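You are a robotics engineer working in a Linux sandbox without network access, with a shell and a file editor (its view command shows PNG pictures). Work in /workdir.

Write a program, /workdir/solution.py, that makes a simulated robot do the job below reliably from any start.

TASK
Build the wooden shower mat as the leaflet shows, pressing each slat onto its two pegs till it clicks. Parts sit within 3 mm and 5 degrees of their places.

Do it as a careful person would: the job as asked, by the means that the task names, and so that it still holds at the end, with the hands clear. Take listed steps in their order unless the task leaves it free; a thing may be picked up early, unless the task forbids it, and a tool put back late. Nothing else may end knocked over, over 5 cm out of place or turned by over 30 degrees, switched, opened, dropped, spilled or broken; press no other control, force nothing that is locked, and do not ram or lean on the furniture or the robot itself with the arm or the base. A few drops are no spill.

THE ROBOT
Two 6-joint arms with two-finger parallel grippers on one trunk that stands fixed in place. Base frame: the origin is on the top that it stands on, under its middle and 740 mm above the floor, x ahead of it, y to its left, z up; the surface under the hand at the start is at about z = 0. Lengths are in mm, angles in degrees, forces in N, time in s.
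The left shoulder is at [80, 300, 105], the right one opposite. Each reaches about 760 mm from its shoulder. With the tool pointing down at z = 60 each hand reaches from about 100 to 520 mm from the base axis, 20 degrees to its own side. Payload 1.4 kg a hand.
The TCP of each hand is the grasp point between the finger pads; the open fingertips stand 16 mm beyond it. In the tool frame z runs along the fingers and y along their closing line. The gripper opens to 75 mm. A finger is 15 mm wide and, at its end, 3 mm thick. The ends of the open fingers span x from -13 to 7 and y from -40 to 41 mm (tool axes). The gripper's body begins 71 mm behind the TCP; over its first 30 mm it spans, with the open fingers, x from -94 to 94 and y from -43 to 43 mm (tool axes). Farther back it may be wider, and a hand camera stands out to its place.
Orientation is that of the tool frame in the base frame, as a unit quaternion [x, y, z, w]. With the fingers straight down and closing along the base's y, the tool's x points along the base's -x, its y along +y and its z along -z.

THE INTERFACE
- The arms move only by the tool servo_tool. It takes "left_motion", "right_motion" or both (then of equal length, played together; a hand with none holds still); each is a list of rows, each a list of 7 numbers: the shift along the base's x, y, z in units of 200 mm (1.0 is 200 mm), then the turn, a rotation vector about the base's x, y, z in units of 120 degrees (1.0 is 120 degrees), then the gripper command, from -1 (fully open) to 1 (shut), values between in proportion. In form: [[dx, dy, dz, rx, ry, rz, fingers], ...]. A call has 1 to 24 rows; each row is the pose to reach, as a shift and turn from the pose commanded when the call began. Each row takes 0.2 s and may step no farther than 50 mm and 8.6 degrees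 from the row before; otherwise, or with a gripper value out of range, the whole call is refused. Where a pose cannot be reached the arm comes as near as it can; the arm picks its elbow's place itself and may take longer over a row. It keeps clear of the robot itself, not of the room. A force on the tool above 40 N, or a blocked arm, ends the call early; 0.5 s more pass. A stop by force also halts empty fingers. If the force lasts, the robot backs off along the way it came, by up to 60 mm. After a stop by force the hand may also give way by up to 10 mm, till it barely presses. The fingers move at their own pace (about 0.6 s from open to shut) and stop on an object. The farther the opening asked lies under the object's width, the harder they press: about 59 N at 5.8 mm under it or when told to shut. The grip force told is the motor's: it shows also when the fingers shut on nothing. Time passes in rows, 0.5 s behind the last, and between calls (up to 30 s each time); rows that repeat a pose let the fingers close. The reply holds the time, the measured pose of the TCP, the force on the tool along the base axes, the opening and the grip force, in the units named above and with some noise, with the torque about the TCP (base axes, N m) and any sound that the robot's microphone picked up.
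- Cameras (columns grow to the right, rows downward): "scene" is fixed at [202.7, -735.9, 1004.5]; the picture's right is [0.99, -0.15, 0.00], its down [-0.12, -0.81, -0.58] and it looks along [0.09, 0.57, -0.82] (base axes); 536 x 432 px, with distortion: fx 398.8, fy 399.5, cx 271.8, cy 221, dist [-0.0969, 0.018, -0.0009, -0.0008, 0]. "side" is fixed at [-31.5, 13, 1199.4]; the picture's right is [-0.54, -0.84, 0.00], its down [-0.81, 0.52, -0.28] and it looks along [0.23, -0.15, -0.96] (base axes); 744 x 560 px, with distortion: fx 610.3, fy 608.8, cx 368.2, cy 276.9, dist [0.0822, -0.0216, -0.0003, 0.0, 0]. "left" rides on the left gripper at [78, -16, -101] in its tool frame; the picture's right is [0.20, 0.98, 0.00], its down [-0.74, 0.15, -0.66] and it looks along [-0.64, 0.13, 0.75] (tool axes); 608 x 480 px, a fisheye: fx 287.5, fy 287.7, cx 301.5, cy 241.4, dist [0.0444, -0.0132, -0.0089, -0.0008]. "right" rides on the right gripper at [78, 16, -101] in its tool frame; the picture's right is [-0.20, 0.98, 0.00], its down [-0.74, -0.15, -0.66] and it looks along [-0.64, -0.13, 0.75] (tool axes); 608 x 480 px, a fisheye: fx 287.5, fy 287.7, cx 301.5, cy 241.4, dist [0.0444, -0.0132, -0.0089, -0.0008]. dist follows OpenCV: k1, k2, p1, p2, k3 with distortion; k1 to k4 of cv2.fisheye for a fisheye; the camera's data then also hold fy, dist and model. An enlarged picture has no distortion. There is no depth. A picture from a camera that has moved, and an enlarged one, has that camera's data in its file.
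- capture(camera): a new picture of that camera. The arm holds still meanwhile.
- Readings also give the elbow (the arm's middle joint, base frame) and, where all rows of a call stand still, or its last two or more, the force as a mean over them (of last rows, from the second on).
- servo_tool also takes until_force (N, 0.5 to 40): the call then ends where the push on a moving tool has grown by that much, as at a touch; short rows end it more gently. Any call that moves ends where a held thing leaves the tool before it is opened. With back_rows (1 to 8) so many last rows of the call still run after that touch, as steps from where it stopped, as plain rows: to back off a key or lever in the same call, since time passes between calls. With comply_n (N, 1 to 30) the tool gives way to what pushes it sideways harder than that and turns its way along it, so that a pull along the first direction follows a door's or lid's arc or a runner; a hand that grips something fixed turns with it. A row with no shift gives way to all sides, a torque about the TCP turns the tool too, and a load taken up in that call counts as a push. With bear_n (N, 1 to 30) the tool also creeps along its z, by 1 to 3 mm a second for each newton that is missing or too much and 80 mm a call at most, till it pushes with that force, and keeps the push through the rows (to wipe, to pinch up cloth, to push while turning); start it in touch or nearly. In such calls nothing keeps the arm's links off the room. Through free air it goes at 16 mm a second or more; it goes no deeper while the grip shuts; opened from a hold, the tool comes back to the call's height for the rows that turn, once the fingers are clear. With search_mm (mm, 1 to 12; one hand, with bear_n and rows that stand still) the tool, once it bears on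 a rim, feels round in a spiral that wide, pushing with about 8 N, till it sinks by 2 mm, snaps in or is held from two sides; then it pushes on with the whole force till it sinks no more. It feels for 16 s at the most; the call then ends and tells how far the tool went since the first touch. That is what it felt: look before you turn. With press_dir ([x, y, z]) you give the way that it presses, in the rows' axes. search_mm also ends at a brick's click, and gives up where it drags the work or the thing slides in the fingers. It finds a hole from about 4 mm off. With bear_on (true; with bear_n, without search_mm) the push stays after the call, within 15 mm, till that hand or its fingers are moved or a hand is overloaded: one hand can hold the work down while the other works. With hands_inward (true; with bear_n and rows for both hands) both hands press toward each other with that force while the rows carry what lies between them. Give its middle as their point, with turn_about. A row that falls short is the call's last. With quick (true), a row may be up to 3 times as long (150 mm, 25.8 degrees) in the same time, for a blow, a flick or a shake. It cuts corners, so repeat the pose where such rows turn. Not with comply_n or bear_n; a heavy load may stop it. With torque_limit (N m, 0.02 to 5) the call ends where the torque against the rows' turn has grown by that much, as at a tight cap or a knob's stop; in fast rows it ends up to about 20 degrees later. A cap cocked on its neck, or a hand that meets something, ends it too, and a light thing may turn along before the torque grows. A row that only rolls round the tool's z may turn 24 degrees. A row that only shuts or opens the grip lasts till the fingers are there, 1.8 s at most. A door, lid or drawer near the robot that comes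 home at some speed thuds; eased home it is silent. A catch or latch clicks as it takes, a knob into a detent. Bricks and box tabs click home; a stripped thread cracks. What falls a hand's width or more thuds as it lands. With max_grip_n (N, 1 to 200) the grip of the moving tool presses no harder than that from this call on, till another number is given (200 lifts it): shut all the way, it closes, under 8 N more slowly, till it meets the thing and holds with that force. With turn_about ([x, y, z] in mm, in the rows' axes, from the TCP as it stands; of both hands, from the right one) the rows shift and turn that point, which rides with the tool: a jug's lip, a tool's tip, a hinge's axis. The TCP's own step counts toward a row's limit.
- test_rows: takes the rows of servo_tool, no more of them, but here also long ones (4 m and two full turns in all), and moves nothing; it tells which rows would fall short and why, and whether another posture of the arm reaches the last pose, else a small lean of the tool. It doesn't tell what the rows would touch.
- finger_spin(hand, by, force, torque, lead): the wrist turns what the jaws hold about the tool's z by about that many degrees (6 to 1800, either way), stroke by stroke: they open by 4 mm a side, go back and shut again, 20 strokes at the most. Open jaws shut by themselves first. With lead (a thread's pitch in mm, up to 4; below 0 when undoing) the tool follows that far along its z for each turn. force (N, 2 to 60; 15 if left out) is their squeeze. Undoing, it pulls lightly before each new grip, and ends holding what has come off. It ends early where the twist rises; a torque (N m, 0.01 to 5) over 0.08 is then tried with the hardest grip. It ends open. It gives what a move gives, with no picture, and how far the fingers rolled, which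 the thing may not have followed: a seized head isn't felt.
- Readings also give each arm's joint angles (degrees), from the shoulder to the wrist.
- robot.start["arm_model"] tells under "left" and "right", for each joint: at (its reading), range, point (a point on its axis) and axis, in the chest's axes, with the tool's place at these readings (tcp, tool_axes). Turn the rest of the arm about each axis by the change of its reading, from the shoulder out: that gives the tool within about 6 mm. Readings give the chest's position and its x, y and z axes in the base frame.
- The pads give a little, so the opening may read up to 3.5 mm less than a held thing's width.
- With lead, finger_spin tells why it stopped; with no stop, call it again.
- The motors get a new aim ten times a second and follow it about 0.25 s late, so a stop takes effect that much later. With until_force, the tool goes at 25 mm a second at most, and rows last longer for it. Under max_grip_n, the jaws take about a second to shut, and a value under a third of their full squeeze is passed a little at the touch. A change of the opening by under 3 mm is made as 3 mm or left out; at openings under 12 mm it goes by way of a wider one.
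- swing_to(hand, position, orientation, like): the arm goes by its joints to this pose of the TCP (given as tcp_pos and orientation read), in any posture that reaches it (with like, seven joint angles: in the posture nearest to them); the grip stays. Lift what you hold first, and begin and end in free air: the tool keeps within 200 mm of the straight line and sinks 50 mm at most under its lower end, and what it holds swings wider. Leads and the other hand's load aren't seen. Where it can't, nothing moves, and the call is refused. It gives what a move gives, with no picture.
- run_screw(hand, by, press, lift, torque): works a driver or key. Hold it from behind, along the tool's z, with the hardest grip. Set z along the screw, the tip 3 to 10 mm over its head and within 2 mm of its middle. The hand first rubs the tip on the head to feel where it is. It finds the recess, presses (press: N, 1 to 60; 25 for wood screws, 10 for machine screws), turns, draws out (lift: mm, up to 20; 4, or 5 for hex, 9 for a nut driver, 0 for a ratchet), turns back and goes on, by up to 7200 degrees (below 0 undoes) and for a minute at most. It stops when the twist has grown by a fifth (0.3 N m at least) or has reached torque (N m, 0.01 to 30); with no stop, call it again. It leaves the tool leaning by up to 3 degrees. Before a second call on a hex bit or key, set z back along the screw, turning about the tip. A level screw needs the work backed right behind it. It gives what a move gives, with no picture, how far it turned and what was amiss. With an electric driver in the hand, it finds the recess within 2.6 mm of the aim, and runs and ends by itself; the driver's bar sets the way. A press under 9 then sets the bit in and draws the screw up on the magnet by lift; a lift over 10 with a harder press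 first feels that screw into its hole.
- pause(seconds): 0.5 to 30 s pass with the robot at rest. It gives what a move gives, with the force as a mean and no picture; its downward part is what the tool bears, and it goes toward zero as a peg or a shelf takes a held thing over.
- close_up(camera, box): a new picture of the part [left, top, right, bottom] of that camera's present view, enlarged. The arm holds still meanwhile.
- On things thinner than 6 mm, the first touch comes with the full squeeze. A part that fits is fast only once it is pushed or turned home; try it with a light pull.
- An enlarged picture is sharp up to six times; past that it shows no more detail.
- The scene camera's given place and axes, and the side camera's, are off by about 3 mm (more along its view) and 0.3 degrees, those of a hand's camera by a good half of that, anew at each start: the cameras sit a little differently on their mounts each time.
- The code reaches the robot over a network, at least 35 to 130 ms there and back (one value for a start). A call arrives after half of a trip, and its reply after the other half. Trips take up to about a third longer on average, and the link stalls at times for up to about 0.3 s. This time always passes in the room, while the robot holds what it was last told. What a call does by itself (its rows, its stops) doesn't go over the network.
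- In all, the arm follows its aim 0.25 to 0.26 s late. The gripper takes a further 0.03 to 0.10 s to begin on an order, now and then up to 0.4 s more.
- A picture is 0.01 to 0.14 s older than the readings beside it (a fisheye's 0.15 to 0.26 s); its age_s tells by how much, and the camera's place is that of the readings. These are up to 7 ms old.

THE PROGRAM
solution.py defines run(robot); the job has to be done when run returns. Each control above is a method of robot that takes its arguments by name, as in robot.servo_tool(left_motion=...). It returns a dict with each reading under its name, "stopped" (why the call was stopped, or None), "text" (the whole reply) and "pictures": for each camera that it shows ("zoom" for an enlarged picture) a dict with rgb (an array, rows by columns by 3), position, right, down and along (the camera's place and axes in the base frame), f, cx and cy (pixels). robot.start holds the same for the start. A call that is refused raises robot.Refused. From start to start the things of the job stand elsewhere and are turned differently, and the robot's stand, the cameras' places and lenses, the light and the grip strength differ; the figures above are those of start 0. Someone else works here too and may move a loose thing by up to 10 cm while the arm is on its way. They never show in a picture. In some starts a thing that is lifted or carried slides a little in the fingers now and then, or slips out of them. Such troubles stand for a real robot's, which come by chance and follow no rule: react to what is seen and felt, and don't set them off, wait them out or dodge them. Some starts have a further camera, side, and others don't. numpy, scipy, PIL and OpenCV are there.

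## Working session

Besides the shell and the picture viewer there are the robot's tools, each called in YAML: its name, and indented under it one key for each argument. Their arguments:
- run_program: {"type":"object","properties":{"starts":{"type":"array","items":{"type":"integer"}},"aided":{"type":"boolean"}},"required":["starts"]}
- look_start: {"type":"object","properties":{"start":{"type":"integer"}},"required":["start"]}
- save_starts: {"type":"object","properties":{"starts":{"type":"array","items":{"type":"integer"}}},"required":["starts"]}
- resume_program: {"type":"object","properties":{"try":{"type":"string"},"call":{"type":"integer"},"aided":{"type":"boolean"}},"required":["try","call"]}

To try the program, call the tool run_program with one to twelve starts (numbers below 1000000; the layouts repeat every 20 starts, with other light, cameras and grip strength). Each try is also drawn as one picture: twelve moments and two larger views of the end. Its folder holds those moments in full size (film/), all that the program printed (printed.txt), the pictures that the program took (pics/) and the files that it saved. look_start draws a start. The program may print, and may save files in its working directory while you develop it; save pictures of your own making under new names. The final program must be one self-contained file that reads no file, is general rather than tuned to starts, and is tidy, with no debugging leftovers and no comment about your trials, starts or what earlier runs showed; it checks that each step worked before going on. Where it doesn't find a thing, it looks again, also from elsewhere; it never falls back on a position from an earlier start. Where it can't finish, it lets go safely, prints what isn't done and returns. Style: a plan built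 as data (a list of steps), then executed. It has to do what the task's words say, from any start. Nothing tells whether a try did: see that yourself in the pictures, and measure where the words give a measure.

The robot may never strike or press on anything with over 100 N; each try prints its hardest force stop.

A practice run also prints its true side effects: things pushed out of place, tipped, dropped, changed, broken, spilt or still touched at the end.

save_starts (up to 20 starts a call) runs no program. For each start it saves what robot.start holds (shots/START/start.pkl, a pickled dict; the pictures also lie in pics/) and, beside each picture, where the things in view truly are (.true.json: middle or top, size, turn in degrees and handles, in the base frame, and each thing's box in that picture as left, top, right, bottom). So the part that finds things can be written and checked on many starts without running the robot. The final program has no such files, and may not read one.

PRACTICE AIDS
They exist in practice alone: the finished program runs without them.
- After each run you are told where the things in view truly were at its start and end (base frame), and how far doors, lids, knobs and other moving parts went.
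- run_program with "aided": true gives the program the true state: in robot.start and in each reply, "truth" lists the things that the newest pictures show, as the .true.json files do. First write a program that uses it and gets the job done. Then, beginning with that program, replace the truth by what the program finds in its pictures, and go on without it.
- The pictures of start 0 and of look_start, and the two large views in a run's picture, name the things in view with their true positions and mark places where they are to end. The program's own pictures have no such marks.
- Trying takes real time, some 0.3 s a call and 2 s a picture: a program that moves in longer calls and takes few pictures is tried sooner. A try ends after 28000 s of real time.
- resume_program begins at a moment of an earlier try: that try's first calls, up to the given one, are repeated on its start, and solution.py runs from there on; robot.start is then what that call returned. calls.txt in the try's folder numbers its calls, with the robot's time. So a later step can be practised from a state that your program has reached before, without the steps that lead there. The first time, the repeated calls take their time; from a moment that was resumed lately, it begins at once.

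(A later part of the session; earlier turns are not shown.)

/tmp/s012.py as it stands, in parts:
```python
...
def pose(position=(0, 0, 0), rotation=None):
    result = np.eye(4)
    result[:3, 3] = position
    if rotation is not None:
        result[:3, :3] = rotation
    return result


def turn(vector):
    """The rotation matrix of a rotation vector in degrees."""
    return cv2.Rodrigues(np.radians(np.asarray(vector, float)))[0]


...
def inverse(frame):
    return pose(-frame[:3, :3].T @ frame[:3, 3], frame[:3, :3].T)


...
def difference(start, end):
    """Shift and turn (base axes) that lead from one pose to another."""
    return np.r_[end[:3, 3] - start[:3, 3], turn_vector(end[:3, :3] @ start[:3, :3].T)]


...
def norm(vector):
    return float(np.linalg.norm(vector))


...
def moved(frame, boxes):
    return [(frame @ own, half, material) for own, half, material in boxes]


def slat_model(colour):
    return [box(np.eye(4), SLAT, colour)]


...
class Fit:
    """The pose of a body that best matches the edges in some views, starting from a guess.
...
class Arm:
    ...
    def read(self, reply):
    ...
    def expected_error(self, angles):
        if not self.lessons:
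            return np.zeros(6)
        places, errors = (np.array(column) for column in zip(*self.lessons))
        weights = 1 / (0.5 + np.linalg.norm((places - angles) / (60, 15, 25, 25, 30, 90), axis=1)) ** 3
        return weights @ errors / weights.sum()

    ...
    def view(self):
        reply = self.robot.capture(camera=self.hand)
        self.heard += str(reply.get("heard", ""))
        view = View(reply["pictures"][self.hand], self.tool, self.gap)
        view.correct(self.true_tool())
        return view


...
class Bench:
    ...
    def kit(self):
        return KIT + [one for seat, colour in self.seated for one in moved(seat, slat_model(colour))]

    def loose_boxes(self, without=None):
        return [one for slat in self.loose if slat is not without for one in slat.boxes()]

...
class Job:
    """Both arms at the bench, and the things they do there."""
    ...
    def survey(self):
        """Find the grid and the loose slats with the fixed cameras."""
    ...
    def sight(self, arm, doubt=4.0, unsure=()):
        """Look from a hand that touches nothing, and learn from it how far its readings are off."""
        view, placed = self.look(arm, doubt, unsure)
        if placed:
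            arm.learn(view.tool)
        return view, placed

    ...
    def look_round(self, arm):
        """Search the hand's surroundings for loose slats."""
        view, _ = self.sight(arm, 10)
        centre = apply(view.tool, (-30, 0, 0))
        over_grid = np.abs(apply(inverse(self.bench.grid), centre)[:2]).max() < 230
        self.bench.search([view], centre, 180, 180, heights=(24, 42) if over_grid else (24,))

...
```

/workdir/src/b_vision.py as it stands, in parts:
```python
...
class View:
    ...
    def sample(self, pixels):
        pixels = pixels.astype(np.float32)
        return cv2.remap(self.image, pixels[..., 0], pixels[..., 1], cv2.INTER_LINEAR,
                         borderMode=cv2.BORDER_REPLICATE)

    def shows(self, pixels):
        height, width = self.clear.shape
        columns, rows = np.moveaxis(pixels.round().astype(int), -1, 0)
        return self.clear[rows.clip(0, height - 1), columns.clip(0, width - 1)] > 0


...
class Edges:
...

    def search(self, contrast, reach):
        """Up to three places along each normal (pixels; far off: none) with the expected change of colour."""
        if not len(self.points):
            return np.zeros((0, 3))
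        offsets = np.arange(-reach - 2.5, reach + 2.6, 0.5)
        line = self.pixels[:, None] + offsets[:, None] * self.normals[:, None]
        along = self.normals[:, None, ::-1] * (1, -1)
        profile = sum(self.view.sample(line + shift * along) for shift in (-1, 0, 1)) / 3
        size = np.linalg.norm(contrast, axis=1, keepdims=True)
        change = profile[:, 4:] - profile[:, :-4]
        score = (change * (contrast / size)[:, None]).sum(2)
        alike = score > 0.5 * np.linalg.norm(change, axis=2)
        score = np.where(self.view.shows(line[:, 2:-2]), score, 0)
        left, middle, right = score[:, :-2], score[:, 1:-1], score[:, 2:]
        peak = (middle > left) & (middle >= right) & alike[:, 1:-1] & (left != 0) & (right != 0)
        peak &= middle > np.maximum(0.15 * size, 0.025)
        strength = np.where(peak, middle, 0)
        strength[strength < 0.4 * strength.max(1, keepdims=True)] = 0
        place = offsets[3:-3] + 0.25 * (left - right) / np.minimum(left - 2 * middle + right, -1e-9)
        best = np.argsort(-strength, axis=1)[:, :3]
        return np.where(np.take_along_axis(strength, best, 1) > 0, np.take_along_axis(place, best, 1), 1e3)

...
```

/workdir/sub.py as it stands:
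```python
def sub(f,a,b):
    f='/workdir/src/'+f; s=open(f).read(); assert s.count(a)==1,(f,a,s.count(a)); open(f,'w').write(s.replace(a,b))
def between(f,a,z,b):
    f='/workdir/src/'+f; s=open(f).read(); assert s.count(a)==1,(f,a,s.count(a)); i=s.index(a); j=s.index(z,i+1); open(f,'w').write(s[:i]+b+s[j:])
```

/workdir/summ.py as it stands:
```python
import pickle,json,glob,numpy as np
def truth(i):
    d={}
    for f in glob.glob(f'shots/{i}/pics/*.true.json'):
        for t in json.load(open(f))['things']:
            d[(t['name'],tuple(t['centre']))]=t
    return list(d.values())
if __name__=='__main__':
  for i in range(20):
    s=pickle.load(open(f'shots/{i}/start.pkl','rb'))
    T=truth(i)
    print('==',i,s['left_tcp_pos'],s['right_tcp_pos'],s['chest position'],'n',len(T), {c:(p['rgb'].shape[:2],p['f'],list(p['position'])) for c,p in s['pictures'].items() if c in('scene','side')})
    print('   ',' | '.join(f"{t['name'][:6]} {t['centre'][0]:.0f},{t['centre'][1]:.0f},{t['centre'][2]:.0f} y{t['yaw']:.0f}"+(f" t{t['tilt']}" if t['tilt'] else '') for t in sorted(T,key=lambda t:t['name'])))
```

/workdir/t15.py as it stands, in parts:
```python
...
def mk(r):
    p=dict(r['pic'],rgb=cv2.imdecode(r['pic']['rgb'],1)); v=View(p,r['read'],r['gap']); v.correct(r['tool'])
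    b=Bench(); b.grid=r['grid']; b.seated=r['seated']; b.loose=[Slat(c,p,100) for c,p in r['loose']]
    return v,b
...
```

```bash
cd /workdir && (python t8.py > v/t8_before.txt 2>&1 & python t9.py > v/t9_before.txt 2>&1; wait); cat > e1.py <<'E'
from sub import *
between('b_vision.py','    def search(self, contrast, reach):','        score = (change * (contrast','''    def search(self, contrast, reach):
        """Up to three places along each normal (pixels; far off: none) with the expected change of colour."""
        if not len(self.points):
            return np.zeros((0, 3))
        offsets = np.arange(-reach - 4, reach + 4.1, 0.5)
        line = self.pixels[:, None] + offsets[:, None] * self.normals[:, None]
        along = self.normals[:, None, ::-1] * (1, -1)
        profile = sum(self.view.sample(line + shift * along) for shift in (-1.5, 0, 1.5)) / 3
        size = np.linalg.norm(contrast, axis=1, keepdims=True)
        # Pictures show a change of brightness sharply, but smear a change of hue.
        light = np.exp(2 * profile[..., 0])
        brightening = (light[:, 7:-3] - light[:, 3:-7]) / (2 * cv2.blur(light, (33, 1))[:, 5:-5])
        change = np.dstack([brightening, 0.8 * (profile[:, 10:, 1:] - profile[:, :-10, 1:])])
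''')
sub('b_vision.py','self.view.shows(line[:, 2:-2])','self.view.shows(line[:, 5:-5])')
sub('b_vision.py','offsets[3:-3] + 0.25','offsets[6:-6] + 0.25')
E
python e1.py; (python t8.py > v/t8_after.txt 2>&1 & python t9.py > v/t9_after.txt 2>&1; wait); for f in before after; do echo $f; cut -c1-150 v/t8_$f.txt; done
```

```text
before
Traceback (most recent call last):
  File "/workdir/t8.py", line 25, in <module>
    for k,side in ((1,1),(2,-1)): F+=B.slats_in([V[c][k] for c in cams],apply(B.grid,(0,side*330,0)),230,190,hid)
                                     ~~~~~~~~~~^^^^^^^^^^^^^^^^^^^^^^^^^^^^^^^^^^^^^^^^^^^^^^^^^^^^^^^^^^^^^^^^^^
  File "/workdir/src/d_bench.py", line 71, in slats_in
    marks += enumerate(slat_marks(view, plane, half_x, half_y, 9,
                       ~~~~~~~~~~^^^^^^^^^^^^^^^^^^^^^^^^^^^^^^^^
  File "/workdir/src/b_vision.py", line 330, in slat_marks
    points = plane_points(plane, half_x + 85, half_y + 85, step)
  File "/workdir/src/b_vision.py", line 290, in plane_points
    return apply(frame, np.stack(np.meshgrid(xs, ys, [0.0], indexing="ij"), -1)[:, :, 0])
  File "/workdir/src/a_geom.py", line 40, in apply
    return np.asarray(points) @ frame[:3, :3].T + frame[:3, 3]
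                                ~~~~~^^^^^^^^
IndexError: too many indices for array: array is 1-dimensional, but 2 were indexed
after
Traceback (most recent call last):
  File "/workdir/t8.py", line 25, in <module>
    for k,side in ((1,1),(2,-1)): F+=B.slats_in([V[c][k] for c in cams],apply(B.grid,(0,side*330,0)),230,190,hid)
                                     ~~~~~~~~~~^^^^^^^^^^^^^^^^^^^^^^^^^^^^^^^^^^^^^^^^^^^^^^^^^^^^^^^^^^^^^^^^^^
  File "/workdir/src/d_bench.py", line 71, in slats_in
    marks += enumerate(slat_marks(view, plane, half_x, half_y, 9,
                       ~~~~~~~~~~^^^^^^^^^^^^^^^^^^^^^^^^^^^^^^^^
  File "/workdir/src/b_vision.py", line 333, in slat_marks
    points = plane_points(plane, half_x + 85, half_y + 85, step)
  File "/workdir/src/b_vision.py", line 293, in plane_points
    return apply(frame, np.stack(np.meshgrid(xs, ys, [0.0], indexing="ij"), -1)[:, :, 0])
  File "/workdir/src/a_geom.py", line 40, in apply
    return np.asarray(points) @ frame[:3, :3].T + frame[:3, 3]
                                ~~~~~^^^^^^^^
IndexError: too many indices for array: array is 1-dimensional, but 2 were indexed
```

```bash
cd /workdir && cat t7.py | head -30; cat src/exp4.py
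```

```text
from dev import *
from summ import truth
import types
LOGS={int(p.split('start')[1].split('/')[0]):p for p in glob.glob('runs/00[89]_start*/log.pkl')}
def fixed(i):
    log=pickle.load(open(LOGS[i],'rb')); st=log[0][2]; rb=types.SimpleNamespace(start=st)
    arms=[Arm(rb,h) for h in('left','right')]; V={}
    for n,k,r in log:
        if n=='servo_tool' and not V:
            for a in arms: a.read(r)
        if n=='close_up': V.setdefault(k['camera'],[]).append(View(r['pictures']['zoom']))
    return log,arms,V
if __name__=='__main__':
  KIT=grid_model()+stop_model()+board_model()+peg_model()
  for i in sorted(LOGS):
    log,arms,V=fixed(i); g=[t for t in truth(i) if 'grid' in t['name']][0]['centre']
    hid=arms[0].boxes()+arms[1].boxes()
    for cam,vs in V.items():
        t0=time.time()
        c=grid_shifts(vs[0],KIT,flat_pose(350,0,0),hid,160,2)
        for G in c:
            f=Fit(vs[:1],KIT,G,[10,10,0.01,0.01,0.01,3],hid,reaches=(8,4,3))
            print(i,cam,G[:2,3]-g[:2],f.pose[:3,3]-(*g[:2],0),round(yaw_of(f.pose),2),f.count,round(f.share,2),round(time.time()-t0,1))
def run(robot):
    robot=Rec(robot)
    try: go(robot)
    finally: pickle.dump(([('start',{},robot.start)]+robot.log),open('log.pkl','wb'))
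def go(robot):
    arms=[Arm(robot,h) for h in ('left','right')]
    none=lambda p:0
    def to(A,T):
        q,m=A.posture_for(T); ok=A.travel(q,none)
    def park(A): to(A,pose((110,A.side*520,140),pointing_down(A.side*75,0)))
    for A in arms: park(A)
    for cam in ('scene','side'):
        if cam not in robot.start['pictures']: continue
        v=View(robot.start['pictures'][cam])
        for lo,hi in (((150,-280,20),(560,280,20)),((130,50,20),(600,620,20)),((130,-620,20),(600,-50,20))):
            p=v.project(corners(lo,hi)); b=np.r_[p.min(0),p.max(0)].round(); b=np.clip(b,0,np.tile(v.rgb.shape[1::-1],2))
            r=robot.close_up(camera=cam,box=[int(x) for x in b]); z=r['pictures']['zoom']
    for A in arms:
        for T in (pose((230,A.side*430,130),pointing_down(A.side*15,0)),pose((240,A.side*230,130),pointing_down(-A.side*5,0)),pose((300,A.side*100,115),pointing_down(-A.side*35,5))):
            to(A,T); A.view()
        park(A)
```

```bash
cd /workdir && cat > t17.py <<'E'
"""regression of survey + hand views on the 008/009 logs: python t17.py SRCDIR"""
import sys,pickle,glob,time,types
D=sys.argv[1]
for f in sorted(glob.glob(f'/workdir/{D}/[a-z]_*.py')): exec(compile(open(f).read(),f,'exec'))
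trace=show=lambda *a:None
PICTURE=lambda:''
from summ import truth
np.set_printoptions(precision=1,suppress=True,linewidth=170)
LOGS={int(p.split('start')[1].split('/')[0]):p for p in glob.glob('runs/00[89]_start*/log.pkl')}
def report(tag,F,T):
    seen=set(); out=[]; errs=[]
    for s in F:
        t=min(T,key=lambda t:norm(np.array(t['centre'][:2])-s.pose[:2,3])); d=s.pose[:3,3]-t['centre']
        if norm(d)<30: seen.add(tuple(t['centre']))
        if norm(d)>8 or s.colour not in t['name']: out.append(f"{s.colour[0]}/{t['name'][0]}{d.round(0)}e{s.evidence:.0f}")
        else: errs.append(d)
    print(tag,len(seen),'mean',np.mean(errs,0),'sd',np.std(errs,0),' '.join(out))
for i in sorted(LOGS):
    log=pickle.load(open(LOGS[i],'rb')); st=log[0][2]; cu=[r for n,k,r in log if n=='close_up']
    g=[t for t in truth(i) if 'grid' in t['name']][0]['centre']; T=[t for t in truth(i) if 'slat' in t['name']]
    rb=types.SimpleNamespace(start=st,close_up=lambda **k:cu.pop(0)); J=Job(rb)
    for n,k,r in log:
        if n=='close_up': break
        if n=='servo_tool':
            for a in J.arms: a.read(r)
    J.survey(); report(f'{i} grid {J.bench.grid[:2,3]-g[:2]}',J.bench.loose,T)
    for A in J.arms:
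        last=None; H=[]
        for n,k,r in log:
            if A.hand+'_tcp_pos' in r: last=r
            if n=='capture' and k['camera']==A.hand: H.append((last,r))
        sh=[]
        for j,(last,r) in enumerate(H[::-1]):
            A.read(last); A.error=A.expected_error(A.angles); rb.capture=lambda **k:r
            trace=lambda *a:sh.append(f'{a[3]}/{a[4]}') if a[0]=='  look' else None
            if j==0: J.sight(A,12)
            else: J.look_round(A)
        print('   ',A.hand,*sh,end='')
    report('\n    hands',J.bench.loose,T)
E
(python t17.py old/src3 > v/before.txt 2>&1 & python t17.py src > v/after.txt 2>&1; wait); cat v/before.txt; echo; cat v/after.txt
```

```text
0 grid [-1.4  2. ] 12 mean [-1.3  2.  -0.6] sd [0.6 0.9 1.1] 
    left 2029/0.9 1637/0.92 449/0.85    right 2158/0.93 2172/0.95 1012/0.87
    hands 12 mean [-0.9  2.2 -1.2] sd [0.7 1.  1. ] 
1 grid [-1.2  0. ] 12 mean [-1.4 -0.1 -0.2] sd [0.7 0.8 0.5] 
    left 2127/0.93 1901/0.92 829/0.78    right 1969/0.89 1829/0.88 735/0.83
    hands 12 mean [-1.6 -0.3 -0.3] sd [1.1 0.9 2. ] 
2 grid [-0.6 -3. ] 12 mean [-0.3 -3.  -0.4] sd [0.8 0.8 0.5] 
    left 2042/0.92 1961/0.95 780/0.87    right 1958/0.9 1794/0.94 875/0.85
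    hands 12 mean [-0.5 -2.9 -0.6] sd [1.5 0.8 1.3] 
5 grid [0.7 0.4] 12 mean [0.9 0.2 0.1] sd [0.6 0.4 0.6] 
    left 2091/0.87 1843/0.92 466/0.87    right 2382/0.96 2407/0.98 1036/0.98
    hands 12 mean [ 1.4  0.5 -0.8] sd [0.7 0.8 1. ] 
6 grid [3.  2.6] 12 mean [ 3.1  2.4 -0.3] sd [1.1 0.6 0.7] 
    left 1977/0.85 1791/0.91 376/0.84    right 2309/0.97 2290/0.97 992/0.92
    hands 12 mean [ 3.3  2.5 -0.7] sd [1.1 0.9 1.1] 
9 grid [-1.8  2.2] 12 mean [-2.   2.2  0.2] sd [0.6 0.4 0.7] 
    left 2129/0.89 1892/0.88 496/0.74    right 2031/0.93 1834/0.93 582/0.76
    hands 12 mean [-1.9  2.3 -0.9] sd [0.8 0.7 1.2] c/c[ 4.  5. -8.]e68 c/c[-14.   1.   7.]e141 c/c[-110.  -24.   -6.]e47
10 grid [3.  0.3] 12 mean [ 2.9  0.2 -0.2] sd [0.7 0.5 0.8] 
    left 1906/0.88 1585/0.91 392/0.94    right 2393/0.97 2333/0.94 1325/0.96
    hands 12 mean [ 3.3 -0.  -0.6] sd [0.7 0.9 1.2] 
11 grid [1.3 3.1] 12 mean [ 1.7  2.9 -0.8] sd [0.3 0.5 0.7] 
    left 2109/0.88 2148/0.9 1145/0.81    right 1902/0.91 1596/0.91 396/0.9
    hands 12 mean [ 1.9  3.2 -0.7] sd [0.9 0.7 0.7] 
12 grid [-6.4 -2.1] 12 mean [-6.7 -2.1  0.3] sd [0.7 0.5 0.8] b/b[-8. -2. -1.]e362
    left 1979/0.82 1850/0.88 556/0.82    right 2103/0.89 1830/0.87 671/0.81
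    hands 12 mean [-6.7 -2.3 -0.5] sd [0.5 0.8 1.4] c/c[-8. -2.  2.]e180 o/o[-8. -2. -1.]e134 c/c[-9. -3.  2.]e145
17 grid [2.  5.4] 12 mean [ 1.8  5.1 -0.2] sd [0.6 0.3 0.6] 
    left 1991/0.87 1747/0.86 672/0.7    right 1997/0.88 1881/0.91 686/0.81
    hands 12 mean [1.3 4.9 0.1] sd [1.3 0.5 1.8] b/b[-12.   5.  -1.]e115 c/c[-106.  -28.   -6.]e45
18 grid [ 1.4 -1.4] 12 mean [ 1.5 -1.5 -0.4] sd [0.6 0.7 0.8] 
    left 1939/0.83 1790/0.85 604/0.7    right 1926/0.85 1705/0.89 575/0.83
    hands 12 mean [ 1.2 -1.3  0. ] sd [1.7 0.7 1.7] 

0 grid [-1.4  1.9] 12 mean [-1.5  1.8 -0.3] sd [0.5 0.4 0.6] 
    left 2092/0.91 1655/0.94 510/0.95    right 2063/0.91 2166/0.95 1058/0.88
    hands 12 mean [-1.2  1.8 -0.6] sd [0.6 0.4 0.7] c/b[-32. 104. -10.]e42
1 grid [-1.1  0.1] 12 mean [-1.3  0.4 -0.2] sd [0.4 0.8 0.5] c/c[ 3. 21. -4.]e75
    left 2045/0.9 1940/0.93 873/0.82    right 2031/0.92 1794/0.86 797/0.9
    hands 12 mean [-1.2  0.3 -0.8] sd [0.9 0.9 1.2] 
2 grid [-0.6 -3. ] 12 mean [-0.7 -2.9 -0.3] sd [0.6 0.6 0.7] 
    left 2056/0.92 1942/0.97 803/0.9    right 1983/0.91 1791/0.95 910/0.89
    hands 12 mean [-0.2 -2.9 -0.5] sd [0.8 0.7 0.3] b/b[-13.  -3.  -1.]e121
5 grid [0.8 0.4] 12 mean [ 0.9  0.2 -0.2] sd [0.5 0.2 0.4] 
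    left 2122/0.88 1965/0.96 473/0.85    right 2331/0.96 2349/0.98 965/0.96
    hands 12 mean [ 1.2  0.2 -0.8] sd [0.6 0.6 0.7] 
6 grid [3.1 2.5] 12 mean [ 2.9  2.3 -0.1] sd [1.3 0.5 0.9] 
    left 1946/0.84 1847/0.93 347/0.83    right 2246/0.95 2235/0.95 915/0.93
    hands 12 mean [ 3.2  2.1 -0.8] sd [1.4 0.8 1.3] 
9 grid [-1.8  2.3] 12 mean [-2.1  2.3 -0.2] sd [0.7 1.  0.7] 
    left 2129/0.91 1955/0.94 560/0.83    right 1974/0.9 1882/0.95 695/0.87
    hands 12 mean [-1.6  2.4 -0.6] sd [0.9 1.  0.9] c/c[-109.  -26.   -6.]e47
10 grid [2.9 0.2] 12 mean [ 2.8  0.2 -0.3] sd [0.6 0.2 0.7] 
    left 1911/0.89 1653/0.97 377/0.91    right 2354/0.97 2319/0.94 1336/0.97
    hands 11 mean [ 3.1  0.  -0.8] sd [0.7 0.6 1. ] o/o[-34.   7.  -2.]e74
11 grid [1.4 3.1] 12 mean [ 1.5  3.2 -0.8] sd [0.3 0.4 0.9] 
    left 2078/0.88 2306/0.93 1210/0.88    right 1857/0.89 1669/0.96 390/0.95
    hands 12 mean [ 1.8  3.3 -1. ] sd [0.5 0.6 0.8] c/b[-95.  48. -12.]e37
12 grid [-6.4 -2.1] 12 mean [-6.4 -2.1 -0.1] sd [0.7 0.4 0.5] o/o[-8. -2.  0.]e288 o/o[-8. -2. -0.]e343 b/b[-8. -2. -1.]e361 c/c[-9. -2. -1.]e321
    left 1980/0.83 1853/0.88 541/0.85    right 2030/0.89 1895/0.9 796/0.92
    hands 12 mean [-6.5 -2.1 -0.6] sd [0.6 0.5 0.9] c/c[-9. -2. -1.]e321 o/o[-8. -2. -2.]e135 b/b[-8. -2. -1.]e123
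17 grid [2.  5.4] 12 mean [ 1.8  5.3 -0.3] sd [0.5 0.5 0.5] 
    left 1931/0.85 1869/0.93 855/0.88    right 2005/0.89 2004/0.97 817/0.94
    hands 12 mean [ 2.6  5.3 -0.7] sd [1.1 0.7 1.1] b/b[-11.   5.  -1.]e119 c/b[-102.  -30.   -6.]e42 c/c[-107.  -25.   -6.]e45
18 grid [ 1.4 -1.3] 12 mean [ 1.2 -1.3 -0.2] sd [0.5 0.4 0.4] 
    left 1959/0.83 1882/0.89 798/0.88    right 1970/0.85 1677/0.91 672/0.91
    hands 12 mean [ 1.2 -1.3 -0.6] sd [1.3 0.4 1. ] c/c[-106.  -52.   -6.]e46
```

```bash
cd /workdir && awk '$1>=610 && $1<=632' runs/012_start9/trace.txt | cut -c1-330; python - <<'E'
import pickle
log=pickle.load(open('runs/012_start9/log.pkl','rb'))
for c in (611,612,613,614,615,616,617,618,619,620):
    n,k,r=log[c]; print(c,n,{a:(len(b),[round(float(x),3) for x in b[0]],[round(float(x),3) for x in b[-1]]) if isinstance(b,list) else b for a,b in k.items()}); print('   ',r.get('right_joint angles'),r.get('right_tcp_pos'),r.get('left_tcp_pos'),r.get('left_elbow'))
E
```

```text
 610   send right 6 cmd-q [ 0.3 -1.3 -1.6  1.2 -1.2  0.2] F [0.6, 1.1, -4.7] gap 46.2  
 610     step [ 0.  -1.4 -2.2  2.7 -0.2  0. ] short [ 0.   0.4 -0.3  0.1  0.1  0. ] miss [-0.4 -0.9  0.7  0.7  0.3 -0.1] sag [ 0.2 -0.  -0.5  0.2 -0.5  0.2] play [0.7 1.5 1.  0.9 0.7 0.7]
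 611   send right 5 cmd-q [ 0.3 -1.  -2.1  1.5 -0.6  0.2] F [0.7, 0.9, -4.9] gap 46.2  
 611     step [ 0.  -1.  -6.3  7.4  0.   0. ] short [ 0.   0.5 -0.5  0.4 -0.  -0. ] miss [ 0.1 -1.5  0.2  0.7  0.1 -0.2] sag [ 0.2  0.2 -0.6  0.4 -0.5  0.2] play [0.7 1.3 1.2 1.  0.7 0.7]
 612   look right c612 606 0.87 [ 0.8  1.1 -1.6 -0.  -0.4 -0.2] spread [0.2 0.1 0.2 0.  0.1 0.1] 
 612 inspect 89 0.92 [-2.  -0.1  0.4 -0.1 -0.  -0.1]
 612 DONE Step(colour='brown', quarter=2, across=126)
 613   send right 24 cmd-q [ 0.5  2.5 -3.6  2.7  0.6 -1.5] F [-5.0, -11.5, -3.7] gap 46.2  
 614   send right 24 cmd-q [  2.7   6.8 -10.3   5.3   1.8  -6.8] F [-0.2, -17.8, -4.2] gap 46.2  ['right hand out of reach, approached as far as the arm can: row 23 (row 23: the arm would meet the other arm; short by 12.0 mm and 4.0 degrees)']
 614 SETBACK the arm fell short
 615   send right 4 cmd-q [ 0.  -0.   0.  -0.   0.   0.1] F [0.2, -17.1, -3.8] gap 46.2  
 616   send right 4 cmd-q [ 0.2 -1.8  0.  -0.1 -0.6  0.5] F [0.7, -1.7, -2.0] gap 46.2  
 616     step [ 0.  -0.7  0.   0.   0.   0. ] short [-0.  -0.6  0.  -0.  -0.   0. ] miss [ 0.   0.5 -2.5  0.2 -0.1  0.3] sag [ 0.2 -0.  -0.6  0.4 -0.5  0.2] play [0.7 1.5 1.2 1.  0.7 0.7]
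 617   look right c617 586 0.78 [  5.1  -8.3 -10.   -1.3  -0.5   0.1] spread [0.3 0.2 0.3 0.1 0.2 0.1] 
 617   loose b 193,253,18 y14 t9 e181 | c 369,-80,45 y89 t3 e97
 618   send right 24 cmd-q [-30.3 -25.9  31.   -3.6 -14.   64.9] F [0.2, -9.8, -3.0] gap 46.2  ['right hand out of reach, approached as far as the arm can: row 1 (row 1: the arm would meet the other arm; short by 7.0 mm and 1.0 degrees)']
 618 SETBACK the arm fell short
 619   send right 4 cmd-q [-0.  -0.1  0.3 -0.2 -0.  -0. ] F [0.1, -7.5, -2.2] gap 46.2  
 620   send right 4 cmd-q [ 0.2 -0.  -4.4  3.6 -0.5  0.2] F [1.4, -6.3, 1.1] gap 46.2  ['right hand out of reach, approached as far as the arm can: row 1 (row 1: the arm would meet the other arm; short by 7.0 mm and 1.0 degrees)']
 620 SETBACK the arm fell short
 621   send right 4 cmd-q [-0.  -0.   0.1 -0.  -0.  -0. ] F [1.0, -5.8, -1.5] gap 46.2  
 622   send right 4 cmd-q [ 0.2  0.3 -5.   4.  -0.5  0.3] F [0.8, -6.3, -1.3] gap 46.2  ['right hand out of reach, approached as far as the arm can: row 1 (row 1: the arm would meet the other arm; short by 7.0 mm and 1.0 degrees)']
 622 SETBACK the arm fell short
 623   send right 4 cmd-q [-0.  -0.   0.1 -0.  -0.  -0. ] F [0.7, -5.4, -1.6] gap 46.2  
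 624   send right 4 cmd-q [ 0.2  0.  -4.6  3.7 -0.5  0.2] F [0.1, -5.7, -0.7] gap 46.2  ['right hand out of reach, approached as far as the arm can: row 1 (row 1: the arm would meet the other arm; short by 7.0 mm and 1.0 degrees)']
 624 SETBACK the arm fell short
 625   send right 4 cmd-q [-0.  -0.   0.1 -0.  -0.  -0. ] F [-0.3, -5.8, -1.3] gap 46.2  
 626   send right 4 cmd-q [ 0.2 -0.  -4.4  3.7 -0.5  0.2] F [-0.4, -4.7, -0.4] gap 46.2  ['right hand out of reach, approached as far as the arm can: row 1 (row 1: the arm would meet the other arm; short by 7.0 mm and 1.0 degrees)']
 626 SETBACK the arm fell short
 627   send right 4 cmd-q [-0.  0. -0. -0. -0. -0.] F [1.0, -5.0, -1.1] gap 46.2  
 628   send right 4 cmd-q [ 0.2 -0.1 -4.3  3.6 -0.5  0.2] F [1.5, -5.1, -1.1] gap 46.2  ['right hand out of reach, approached as far as the arm can: row 1 (row 1: the arm would meet the other arm; short by 7.0 mm and 1.0 degrees)']
 628 SETBACK the arm fell short
 629   send right 4 cmd-q [-0.   0.1 -0.2  0.1  0.   0.1] F [0.1, -4.6, -0.8] gap 46.2  
 630   send right 4 cmd-q [ 0.2 -0.  -4.4  3.6 -0.5  0.2] F [0.3, -4.7, -0.4] gap 46.2  ['right hand out of reach, approached as far as the arm can: row 1 (row 1: the arm would meet the other arm; short by 6.0 mm and 1.0 degrees)']
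 630 SETBACK the arm fell short
 631   send right 24 cmd-q [-79.5 -28.6  31.    3.  -10.8  46.4] F [0.9, -4.8, -0.6] gap 46.2  ['right hand out of reach, approached as far as the arm can: row 1 (row 1: the arm would meet the other arm; short by 5.0 mm and 1.0 degrees)']
 632   send right 24 cmd-q [-79.5 -28.6  31.    3.  -10.8  46.4] F [0.4, -5.6, -0.8] gap 46.2  ['right hand out of reach, approached as far as the arm can: row 1 (row 1: the arm would meet the other arm; short by 5.0 mm and 1.0 degrees)']
 632 real 2094 cpu 109
611 servo_tool {'right_motion': (5, [0.005, -0.013, -0.012, -0.006, -0.002, -0.002, -0.227], [0.003, -0.015, 0.162, -0.005, -0.003, -0.002, -0.227])}
    [34.5, 8.1, 0.0, 102.4, 61.0, 94.4, 33.1] [306.1, -116.8, 91.9] [113.4, 513.7, 150.2] [65.0, 320.0, 369.1]
612 capture {'camera': 'right'}
    None None None None
613 servo_tool {'right_motion': (24, [-0.006, -0.009, -0.062, -0.008, 0.01, -0.001, -0.227], [0.066, 0.72, -0.025, -0.177, -0.053, 0.734, -0.227])}
    [59.4, 31.7, 0.0, 70.5, 67.9, 102.0, -31.1] [319.2, 27.8, 101.6] [113.4, 513.6, 150.2] [65.0, 320.0, 369.1]
614 servo_tool {'right_motion': (24, [-0.007, 0.042, -0.001, -0.008, -0.003, 0.033, -0.227], [-0.65, 1.022, -0.106, -0.212, -0.102, 0.769, -0.227])}
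    [84.1, 54.3, 0.0, 40.2, 74.3, 109.5, -96.8] [210.8, 218.0, 88.5] [113.4, 513.6, 150.3] [65.0, 320.0, 369.1]
615 servo_tool {'right_motion': (4, [0.0, 0.0, 0.0, 0.0, 0.0, 0.0, -0.227], [0.0, 0.0, 0.0, 0.0, 0.0, 0.0, -0.227])}
    [84.1, 54.4, 0.0, 40.1, 74.3, 109.5, -96.9] [210.8, 218.2, 88.6] [113.4, 513.6, 150.3] [65.0, 320.0, 369.1]
616 servo_tool {'right_motion': (4, [-0.015, 0.007, 0.05, 0.01, 0.003, 0.002, -0.227], [-0.015, 0.007, 0.092, 0.018, 0.002, 0.002, -0.227])}
    [84.1, 54.3, 0.0, 39.5, 74.6, 109.5, -97.2] [210.8, 218.7, 92.3] [113.4, 513.5, 150.3] [65.0, 320.0, 369.1]
617 capture {'camera': 'right'}
    None None None None
618 servo_tool {'right_motion': (24, [-0.0, -0.002, -0.096, -0.023, 0.001, 0.002, -0.227], [0.606, -1.091, 0.06, 0.166, 0.168, -0.743, -0.227])}
    [84.2, 54.3, 0.0, 39.4, 74.8, 109.5, -97.2] [210.3, 218.9, 92.4] [113.4, 513.5, 150.3] [65.0, 320.0, 369.1]
619 servo_tool {'right_motion': (4, [0.0, 0.0, 0.0, 0.0, 0.0, 0.0, -0.227], [0.0, 0.0, 0.0, 0.0, 0.0, 0.0, -0.227])}
    [84.2, 54.3, 0.0, 39.4, 74.8, 109.5, -97.2] [210.0, 219.1, 92.7] [113.4, 513.5, 150.3] [65.0, 320.0, 369.1]
620 servo_tool {'right_motion': (4, [-0.017, 0.004, 0.032, 0.004, 0.004, 0.001, -0.227], [-0.018, -0.002, 0.095, 0.008, 0.004, 0.001, -0.227])}
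    [84.2, 54.3, 0.0, 39.4, 74.7, 109.5, -97.2] [209.9, 219.1, 92.6] [113.4, 513.5, 150.4] [65.0, 320.0, 369.1]
```

```bash
cd /workdir && for r in 011_start0 012_start0 012_start9; do echo $r; grep -E "on pegs|pressed" runs/$r/trace.txt | awk '{printf "%s | ", $0} /pressed/{print ""}' | sed 's/on pegs//g; s/  */ /g' | fold -w 230; echo; done; awk '$1>=466 && $1<=476' runs/012_start0/trace.txt | cut -c1-200
```

```text
011_start0
 48 [-0.1 0.2 1.9 0. -0.2 0. ] | 51 pressed 24 snap | 
 78 [ 0.6 0.3 2. -0.2 -0.4 -0. ] | 82 pressed 27 snap | 
 114 [ 0.1 0.6 1. -0. 0.1 0.1] | 116 pressed 20 snap | 
 148 [-0.9 0.4 2.4 -0.2 -0.8 -0.2] | 150 pressed 20 snap | 
 183 [-0.5 0.1 2.1 -0.2 -0.7 -0.2] | 186 pressed 24 snap | 
 218 [-2.2 -3.1 9.8 -0.4 0.1 0.3] | 220 [-2.3 -3.2 9.8 -0.3 0.2 0.4] | 236 [ 0.3 0.5 1.6 0.2 0.7 -0.1] | 237 pressed 16 snap | 
 263 [-0.8 -0. 2.8 0.4 -0.2 0.5] | 267 pressed 27 snap | 
 366 [-5. 5.5 10. 0.2 0.2 -0.7] | 368 [-5. 5.4 10.3 0.1 -0.1 -0.7] | 388 [-5.4 4.5 10.4 0.1 -0.1 -0.5] | 390 [-5.3 4.4 10.4 -0.1 -0.2 -0.6] | 410 [-5. 5.2 10.4 -0. -0.1 -0.5] | 412 [-4.9 5.2 10.5 -0.1 -0.2 -0.5] | 432 [-4.6 5.1 10
.5 0.1 -0.3 -0.4] | 434 [-4.6 5. 10.4 -0. -0.1 -0.4] | 
012_start0
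 43 [-0.1 0.2 1.9 -0.7 -0.1 0.4] | 45 pressed 20 snap | 
 80 [ 0.6 0.2 2.9 0.6 -0. -0.2] | 82 pressed 20 snap | 
 123 [0.2 0.1 1.3 1.1 0.2 0.3] | 124 pressed 16 snap | 
 158 [-0.1 0.2 3.5 1.7 0.3 0. ] | 159 pressed 16 snap | 
 248 pressed 12 snap | 
 279 [ 0.1 -1.3 3.7 1. -0.7 -0. ] | 280 pressed 16 snap | 
 330 [-0.7 -1.5 8.6 0.3 -0. -0.8] | 332 [-0.8 -1.4 8.5 0.2 -0.1 -0.9] | 344 [-0.4 3.7 11. 1.3 1.9 0. ] | 346 [-0.3 3.7 11.1 1.2 2. 0.1] | 362 [ 0.1 -0.5 3.4 -0.6 1.1 0.1] | 365 pressed 24 snap | 
 424 [ 0.3 0.3 3.1 0.1 1.4 -0.3] | 426 pressed 20 snap | 
 473 [ 3.1 -1.6 6.5 0.3 -1.3 -0.2] | 475 [ 3. -1.5 6.3 0.1 -1.4 -0.5] | 499 [ 2.1 -0.6 6.4 -0.4 -1.3 -0. ] | 501 [ 2. -0.7 6.2 -0.6 -1.4 -0. ] | 535 [ 3. -1. 6.5 -0.4 -1.2 0.1] | 537 [ 2.9 -1. 6.5 -0.5 -1.2 0.1] | 568 [-0.7 -0.2 -
0.5 -1.5 -1.8 0. ] | 569 pressed 16 snap | 
 605 [ 1.6 -0.1 4.9 0.6 -1.2 0.7] | 607 [ 1.4 -0.3 4.7 0.2 -1.9 0.5] | 640 [ 1.4 -0.4 5. 1.1 -1. 0.6] | 642 [ 1.2 -0.4 4.8 0.8 -1.5 0.5] | 671 [ 1.1 -0.4 4.4 0.1 -1.5 -1.4] | 673 [ 1. -0.3 3.3 -0.2 -2.2 -0.9] | 691 [-1. -1.7 8.4 -
0.2 0.3 -0.2] | 693 [-0.8 -2. 8.3 -0.5 0.3 -0.5] | 749 [ 0.7 4.2 8.2 -1. 0.9 0.3] | 751 [ 0.5 5. 10.3 -0.8 -1. 0.8] | 772 [-1.1 0.1 5.1 0.1 2.3 -0. ] | 774 [-1. -0. 4.3 -0.1 3.1 0.1] | 792 [ 1.6 -2. 15.5 -0.7 -4.3 -0. ] | 794 [ 5.
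3 -2.5 17. -0.8 -2.7 0.6] | 813 [ 4.1 -0.6 10.9 -1. 1. 0.1] | 815 [ 3.7 -1.1 17.6 -1. -5.1 0.4] | 872 [-1.3 -0.4 2.5 0.6 -2.3 0.1] | 873 pressed 16 snap | 

012_start9
 45 [-0.8 -1. 2.9 1.1 0.1 0.2] | 46 pressed 16 snap | 
 126 [0.8 0.7 2.5 0.3 0.7 0. ] | 131 pressed 30 snap | 
 165 [-3.5 -3.3 9.3 -0.8 0.4 -0.2] | 167 [-3.5 -3.3 9.3 -0.7 0.4 -0.2] | 181 [ 0.1 0.6 1.6 -0.6 0.6 0.1] | 182 pressed 16 snap | 
 225 [ 0.6 -1.1 3.3 1.4 1.2 0.2] | 227 pressed 20 snap | 
 281 [-0.8 0.2 1.7 0.1 -0.3 0. ] | 282 pressed 16 snap | 
 315 [ 3.1 1.8 10.4 -0.1 0.1 0.1] | 317 [ 3.1 1.7 10.6 -0.1 -0.1 0.1] | 329 [-1.6 -0.7 8.9 -1. -0.3 0. ] | 331 [-1.6 -0.8 9.1 -1. -0.4 0. ] | 344 [ 2.8 2.1 10. -0.1 0. 0.7] | 346 [ 2.9 2.2 9.7 -0.2 0.4 0.8] | 357 [ 3.9 3. 10.5 0.5
 0.1 0.3] | 359 [ 3.9 2.9 10.7 0.3 -0.1 0.2] | 416 [-0.9 0.3 2.4 -1. 1.7 -0.1] | 417 pressed 16 snap | 
 449 [-1.4 -0.2 6.1 0.5 0.2 0.5] | 451 [-1.4 -0.4 3.9 0.4 -0.8 0.2] | 453 pressed 20 snap | 
 492 [-0.2 0.4 1.3 -1.2 0.1 0.3] | 494 pressed 20 snap | 
 523 [ 0.2 -0.1 1.1 0.3 0.3 0.2] | 525 pressed 20 snap | 
 574 [ 0.2 0.9 1.8 -0.5 0.9 -0.3] | 575 pressed 16 snap | 
 606 [ 1.5 0.4 1.8 0.3 -2.1 -0.4] | 607 pressed 16 snap | 

 466   send left 3 cmd-q [-0.  -0.7  1.4 -1.6  0.6  0.4] F [-5.4, 3.6, -2.2] gap 39.1  
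 466     step [0.  0.  0.  0.  0.4 0.3] short [ 0.   0.   0.  -0.   0.1 -0.2] miss [-0.2  0.4  5.   0.1  2.3  0.3] sag [-0.1 -0.8  0.6 -0.7 -0.3 -0.5] play [0.6 2.2 1.6 1.9 0.9 1. ]
 467   send left 3 cmd-q [-0.  -3.4  2.5 -3.6 -0.1 -1.6] F [10.2, -6.3, 0.6] gap 39.1  
 467     step [ 0.  -1.9  4.3 -4.4  0.  -0.3] short [ 0.  -0.4  0.3 -1.   0.  -0.1] miss [-2.9  1.7 -1.7 -0.5  1.6  0.1] sag [-0.1 -0.8  0.6 -0.7 -0.3 -0.5] play [0.6 2.3 1.6 1.9 0.9 1. ]
 468   send left 4 cmd-q [-0.1 -0.9  1.  -2.8 -0.3 -0.6] F [-6.0, 4.7, -2.8] gap 39.1  
 468     step [ 0.   0.   0.  -0.8  0.   0. ] short [-0.  -0.   0.  -0.3 -0.  -0. ] miss [ 0.8 -0.4  0.4 -1.   0.8  0.2] sag [-0.1 -0.8  0.6 -0.7 -0.3 -0.5] play [0.6 2.3 1.6 1.9 0.9 1. ]
 469   send left 3 cmd-q [-0.1 -1.   1.  -1.6 -0.4 -1.7] F [-9.0, 5.9, -4.4] gap 39.1  
 469     step [ 0.   0.   0.   0.   0.  -0.3] short [-0.  -0.   0.  -0.  -0.  -0.2] miss [-0.8  0.5  1.4 -0.6  1.2 -0. ] sag [-0.1 -0.8  0.6 -0.7 -0.3 -0.5] play [0.6 2.3 1.6 1.9 0.9 1. ]
 470   look left c470 397 0.92 [ 0.2 -0.5  0.   0.  -0.1  0.1] spread [0.1 0.2 0.2 0.1 0.1 0.1] 
 470   held 88 0.92 [ 0.1  0.1  0.4  0.   0.2 -0.1] spread [0.3 0.4 1.  0.9 1.1 0.4]
 470 steer 14 [-0.9 -0.1  0.9 -0.7  1.4  0.2]
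 471   send left 6 cmd-q [-0.1 -0.9  3.4 -3.9 -0.4 -1.8] F [1.5, -2.2, 2.2] gap 39.1  
 472   send left 5 cmd-q [-0.1  0.5  3.2 -2.6 -0.3 -1.7] F [-1.8, 1.7, 5.1] gap 39.1  
 473   look left c473 377 0.9 [ 0.3  0.7  1.2 -0.1 -0.1 -0. ] spread [0.1 0.1 0.2 0.1 0.1 0.1] 
 473   held 95 0.93 [-0.4 -0.  -0.4 -0.1 -0.3  0.2] spread [0.3 0.4 0.9 0.9 1.  0.4]
 473 on pegs [ 3.1 -1.6  6.5  0.3 -1.3 -0.2] 
 474   send left 5 cmd-q [-0.2  1.8  4.1 -1.8 -0.3 -1.7] F [-4.4, 1.7, 9.9] gap 39.1  
 475   look left c475 378 0.9 [ 0.5  0.7  2.4 -0.  -0.3  0. ] spread [0.1 0.1 0.2 0.1 0.1 0.1] 
 475   held 96 0.95 [-0.3  0.  -0.3 -0.   0.1  0.3] spread [0.3 0.4 0.9 0.9 1.  0.4]
 475 on pegs [ 3.  -1.5  6.3  0.1 -1.4 -0.5] 
 476   send left 5 cmd-q [ 0.3 -0.4  1.9 -2.8  1.   0. ] F [-5.5, 5.5, 0.1] gap 39.1  
```

```bash
cd /workdir && cat > t18.py <<'E'
exec(open('t15.py').read().split("if __name__=='__main__':\n  for c")[0])
import itertools
eps=[list(g) for k,g in itertools.groupby(recs,key=lambda r:(r['run'],r['ident']))]
def meas(view,b,colour,ref):
    others=moved(b.grid,b.kit())+b.loose_boxes(); model=slat_model(colour)
    fit=lambda guess,doubt,reaches: Fit([view],model,view.tool@guess,doubt,others,reaches,spacing=2.0)
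    still=fit(ref,(0.2,)*6,(3,)); best=fit(ref,(3,1.5,2,1,3,1),(8,4,3))
    if best.share<0.85:
        slides=[pose((x,0,z),turn((0,p,0)))@ref for x,z,p in ((0,0,0),(0,5,0),(0,0,10),(0,0,-10),(10,0,0),(-10,0,0))]
        best=max(best,*(fit(g,(8,2,5,1,8,1),(16,8,4,3)) for g in slides),key=lambda f:f.score)
    take=best.share>0.9 or best.score>1.3*still.score and best.share>0.7
    return (inverse(view.tool)@best.pose if take else ref),still,best,take
for ep in eps[int(sys.argv[1])::2]:
    ref=ref0=ep[0]['before']; out=f"{ep[0]['run'][4:]} {ep[0]['call']} {ep[0]['colour'][:3]}"
    for r in ep[:14]:
        v,b=mk(r); ref,still,best,take=meas(v,b,r['colour'],ref); d=difference(ref0,inverse(v.tool)@best.pose)
        h=(v.tool@ref)[2,3]-26.8
        out+=f" |h{h:.0f} {still.share*100:.0f}/{best.share*100:.0f}{'*' if take else ' '}{d[0]:.1f},{d[1]:.1f},{d[2]:.1f},{d[4]:.0f}"
    print(out)
E
(python t18.py 0 > v/o0.txt & python t18.py 1 > v/o1.txt; wait); sort -k3,3 -k1,1 -k2,2n v/o0.txt v/o1.txt
```

```text
start0 450 bro |h48 94/95*0.2,0.5,-0.1,-0 |h23 92/95*0.3,0.3,0.1,0 |h20 98/98*0.5,0.5,0.1,1 |h16 95/92*0.8,0.3,0.3,1 |h16 94/93*0.9,0.2,0.8,2 |h7 92/93*0.5,0.3,0.3,1 |h7 95/96*0.3,0.4,0.1,1 |h23 100/100*0.4,0.4,0.6,1 |h9 97/95*0.3,0.3,0.7,2 |h17 93/94*0.3,0.3,0.2,1 |h14 92/96*0.8,0.2,0.4,2 |h7 96/95*0.7,0.2,0.4,2 |h7 76/94*0.1,0.1,0.0,2 |h24 92/98*0.5,0.2,0.2,2
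start0 590 bro |h42 85/92*-1.7,0.1,0.7,0 |h24 78/86*-1.4,0.2,0.0,0 |h15 83/86 -1.8,0.2,-0.5,1 |h15 75/81 -1.6,0.2,-0.8,1 |h6 63/82*-1.2,0.2,-4.5,-2 |h5 60/78*-1.0,0.1,-5.0,-3 |h18 25/88*-1.7,0.3,1.0,-1 |h25 88/94*-1.9,-0.3,0.1,-0 |h24 88/87 -1.6,0.0,0.9,-1 |h17 83/81 -1.6,-0.0,0.1,0 |h15 84/80 -1.5,0.1,-0.7,1 |h10 74/76 -1.7,-0.1,0.1,0 |h7 64/82*-1.8,0.1,-1.4,1 |h3 70/75 -1.2,0.2,-4.7,-2
start0 724 bro |h45 51/98*-1.2,0.1,1.4,-3 |h22 94/93*-1.1,-0.1,1.6,-3 |h14 80/80 -1.0,0.2,2.0,-4 |h16 69/81*-1.4,0.4,-1.3,-0 |h16 63/74*-0.8,0.2,-0.6,-1 |h12 79/91*-0.9,0.1,0.5,-2 |h10 66/83*-1.2,-0.4,-1.7,-2 |h10 80/79 -1.2,-0.5,-1.6,-1 |h21 56/97*-0.9,0.2,0.2,-2 |h17 88/88 -1.0,0.1,-0.0,-1 |h9 92/88 -0.8,0.2,-0.5,-1 |h16 87/86 -1.1,0.4,-0.0,-1 |h5 68/82*-1.0,0.5,-3.5,-6 |h4 83/83 -0.9,0.5,-4.0,-6
start0 844 bro |h40 21/90*-0.2,0.1,4.5,-1 |h22 80/82 -0.4,-0.2,4.1,-1 |h24 82/82 -3.0,0.0,5.8,-1 |h15 79/73 -3.0,-0.4,5.0,-0 |h14 59/74*-3.2,0.4,4.2,0 |h10 56/70*-0.6,0.1,4.9,-2 |h17 59/74*2.3,0.2,-4.1,4 |h3 27/77*0.3,-0.4,1.7,4
start9 513 bro |h50 84/85 0.5,0.2,0.0,1 |h22 92/94*0.2,-0.3,-0.3,1 |h15 96/95*0.5,-0.3,-0.4,2 |h1 79/92*-0.0,-0.2,-1.3,0
start9 546 bro |h37 34/89*2.3,-0.1,3.6,1 |h24 88/85 2.2,-0.4,4.4,0 |h13 60/73*2.6,-0.8,1.9,2 |h10 75/80 2.2,-0.6,3.2,0 |h8 64/77*1.6,-0.5,6.2,-2 |h15 74/86*2.8,-1.2,-0.8,3 |h1 66/77*2.3,-0.6,4.6,3
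start9 596 bro |h48 98/98*-0.0,-0.1,0.0,0 |h25 95/97*0.0,0.2,-0.7,0 |h15 98/93*0.3,0.0,-0.0,0 |h2 94/93*-0.0,0.1,-0.4,1
start0 30 cre |h47 100/100*-0.3,-0.6,-0.4,-0 |h21 100/100*-0.5,-0.3,-0.3,-1 |h13 100/100*-0.4,-0.7,-0.4,-0 |h1 99/97*-0.3,-0.2,-0.5,-0
start0 68 cre |h49 23/100*-2.2,-3.5,1.3,-0 |h20 96/98*-2.6,-3.4,1.3,-0 |h14 99/99*-2.3,-3.6,1.0,-0 |h2 97/100*-2.5,-3.4,1.1,-0
start0 107 cre |h39 44/99*0.3,0.0,4.2,-2 |h22 97/99*0.2,0.1,4.3,-2 |h13 92/89 -0.1,0.0,4.2,-2 |h13 94/94*0.1,0.1,4.4,-2 |h0 97/99*-0.1,0.3,4.7,-2
start0 146 cre |h49 93/97*-0.3,0.1,0.2,0 |h22 96/99*-0.3,0.2,0.2,-0 |h11 95/96*-0.5,-0.1,0.4,0 |h3 75/94*-0.4,0.3,-0.5,0
start9 32 cre |h40 35/100*8.8,-0.8,0.0,-1 |h22 100/99*9.1,-1.4,-0.7,-1 |h14 99/98*8.6,-1.5,-1.0,-2 |h2 99/99*8.7,-1.4,-1.3,-2
start9 112 cre |h50 18/100*-0.4,1.9,-0.5,-1 |h24 100/100*-0.3,2.2,-1.0,-1 |h13 100/99*-0.1,2.1,-0.6,-0 |h13 99/99*-0.0,2.2,-0.9,-0 |h14 97/99*-0.2,2.0,-1.0,-0 |h2 94/98*0.0,2.3,-1.1,-1
start9 153 cre |h47 41/99*0.0,-3.5,-0.0,-0 |h21 99/98*0.1,-3.5,-0.1,0 |h15 95/96*0.0,-3.6,0.0,0 |h8 97/96*-0.2,-3.7,-0.0,-1 |h8 99/96*-0.3,-3.8,0.2,-1 |h21 96/98*-0.1,-3.6,-0.1,-1 |h13 98/95*-0.1,-3.7,0.3,-0 |h0 95/97*-0.0,-3.4,0.4,-0
start9 207 cre |h43 61/91*0.8,-0.8,0.6,0 |h21 87/92*0.9,-0.8,1.1,0 |h19 89/90*1.0,-0.8,1.2,0 |h9 84/86 0.8,-1.2,1.1,0 |h1 77/73 0.7,-0.9,1.1,0
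start0 231 ora |h43 77/98*0.3,0.1,-1.4,-1 |h27 87/94*0.4,0.2,-1.5,0 |h12 90/91*0.7,0.2,-1.3,0 |h12 91/98*0.4,-0.3,-1.0,-0 |h15 98/94*0.3,0.4,-1.1,-0
start0 269 ora |h47 39/97*0.4,-0.7,-0.9,1 |h22 92/98*0.5,-0.5,-0.8,-0 |h14 93/95*0.3,-0.2,-0.7,-0 |h3 77/91*0.8,-0.2,-1.1,-1
start0 303 ora |h46 79/95*-1.6,-0.1,0.5,0 |h24 86/97*-1.7,-0.2,-0.3,-0 |h16 93/95*-1.5,-0.1,-0.4,-0 |h15 94/93*-1.3,-0.1,-0.1,-0 |h16 90/95*-1.3,0.2,-0.9,0 |h15 93/92*-1.3,-0.2,-0.9,0 |h7 88/90 -1.5,-0.0,-1.4,-0 |h7 86/90 -1.6,-0.0,-1.4,-0 |h21 96/94*-1.4,-0.2,-0.6,-0 |h15 92/92*-1.3,-0.2,-0.6,-1 |h11 65/91*-1.7,-0.1,-2.0,-0 |h10 90/90 -1.9,0.0,-2.6,-0 |h21 53/95*-1.6,-0.4,-0.5,-0 |h15 91/92*-1.7,-0.1,-0.3,-0
start0 386 ora |h49 68/95*0.6,-0.5,-0.9,1 |h29 64/100*0.1,-0.2,-0.2,0 |h16 98/99*0.0,-0.2,-0.5,-0 |h30 96/95*0.0,-0.5,-0.4,-0 |h21 93/97*0.1,-0.5,-0.9,-1 |h21 97/97*0.3,-0.4,-0.9,-1 |h9 69/98*-0.5,-0.4,-0.8,-2 |h5 49/95*0.1,-0.6,1.2,-7 |h1 94/95*0.1,-0.3,1.2,-7
start9 248 ora |h49 91/90*0.6,-0.3,-0.1,0 |h18 81/90*1.0,0.2,-1.7,1 |h18 76/97*0.7,-0.2,-0.5,0 |h4 95/93*0.5,-0.3,-0.4,-0 |h9 84/93*0.8,-0.6,0.1,0 |h6 92/92*0.8,-0.5,-0.4,0 |h7 92/93*0.9,-0.4,-0.3,0 |h0 91/89 0.8,-0.7,-0.2,0
start9 302 ora |h44 51/97*2.6,0.0,2.6,-0 |h20 70/92*2.4,-0.2,4.7,2 |h14 97/97*2.2,-0.2,4.4,2 |h14 98/96*2.3,-0.3,4.4,2 |h10 82/96*2.1,0.3,3.5,-1 |h10 94/92*2.1,0.5,3.0,-1 |h21 53/96*2.8,0.1,4.4,1 |h13 91/96*2.0,-0.4,4.4,1 |h9 94/96*2.6,-0.2,4.3,1 |h9 95/96*2.5,-0.2,4.2,1 |h23 94/98*2.4,0.0,4.0,1 |h15 98/100*2.2,-0.1,4.3,1 |h10 82/94*2.3,0.2,3.1,1 |h10 94/93*2.1,0.4,2.7,1
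start9 401 ora |h49 69/90*0.3,-0.5,-1.3,0 |h23 91/92*0.6,-0.3,-0.9,0 |h14 98/99*0.8,0.1,-0.9,1 |h14 94/96*0.6,0.1,-0.9,1 |h14 97/93*0.5,-0.3,-0.9,1 |h2 91/93*0.5,-0.2,-0.9,1
start9 439 ora |h49 26/97*-0.6,1.4,1.1,0 |h25 91/91*-0.7,1.2,0.8,-0 |h15 87/88 -0.6,1.1,0.1,0 |h5 38/99*-0.6,1.7,-2.4,0 |h3 74/89*-0.2,1.4,-3.7,-1
start9 474 ora |h48 12/100*0.9,-1.1,-0.2,1 |h21 96/100*1.2,-1.1,-0.8,1 |h22 94/99*0.7,-1.6,-0.7,1 |h17 99/100*0.7,-1.7,-1.0,1 |h1 90/95*0.2,-1.9,-1.6,-0
```

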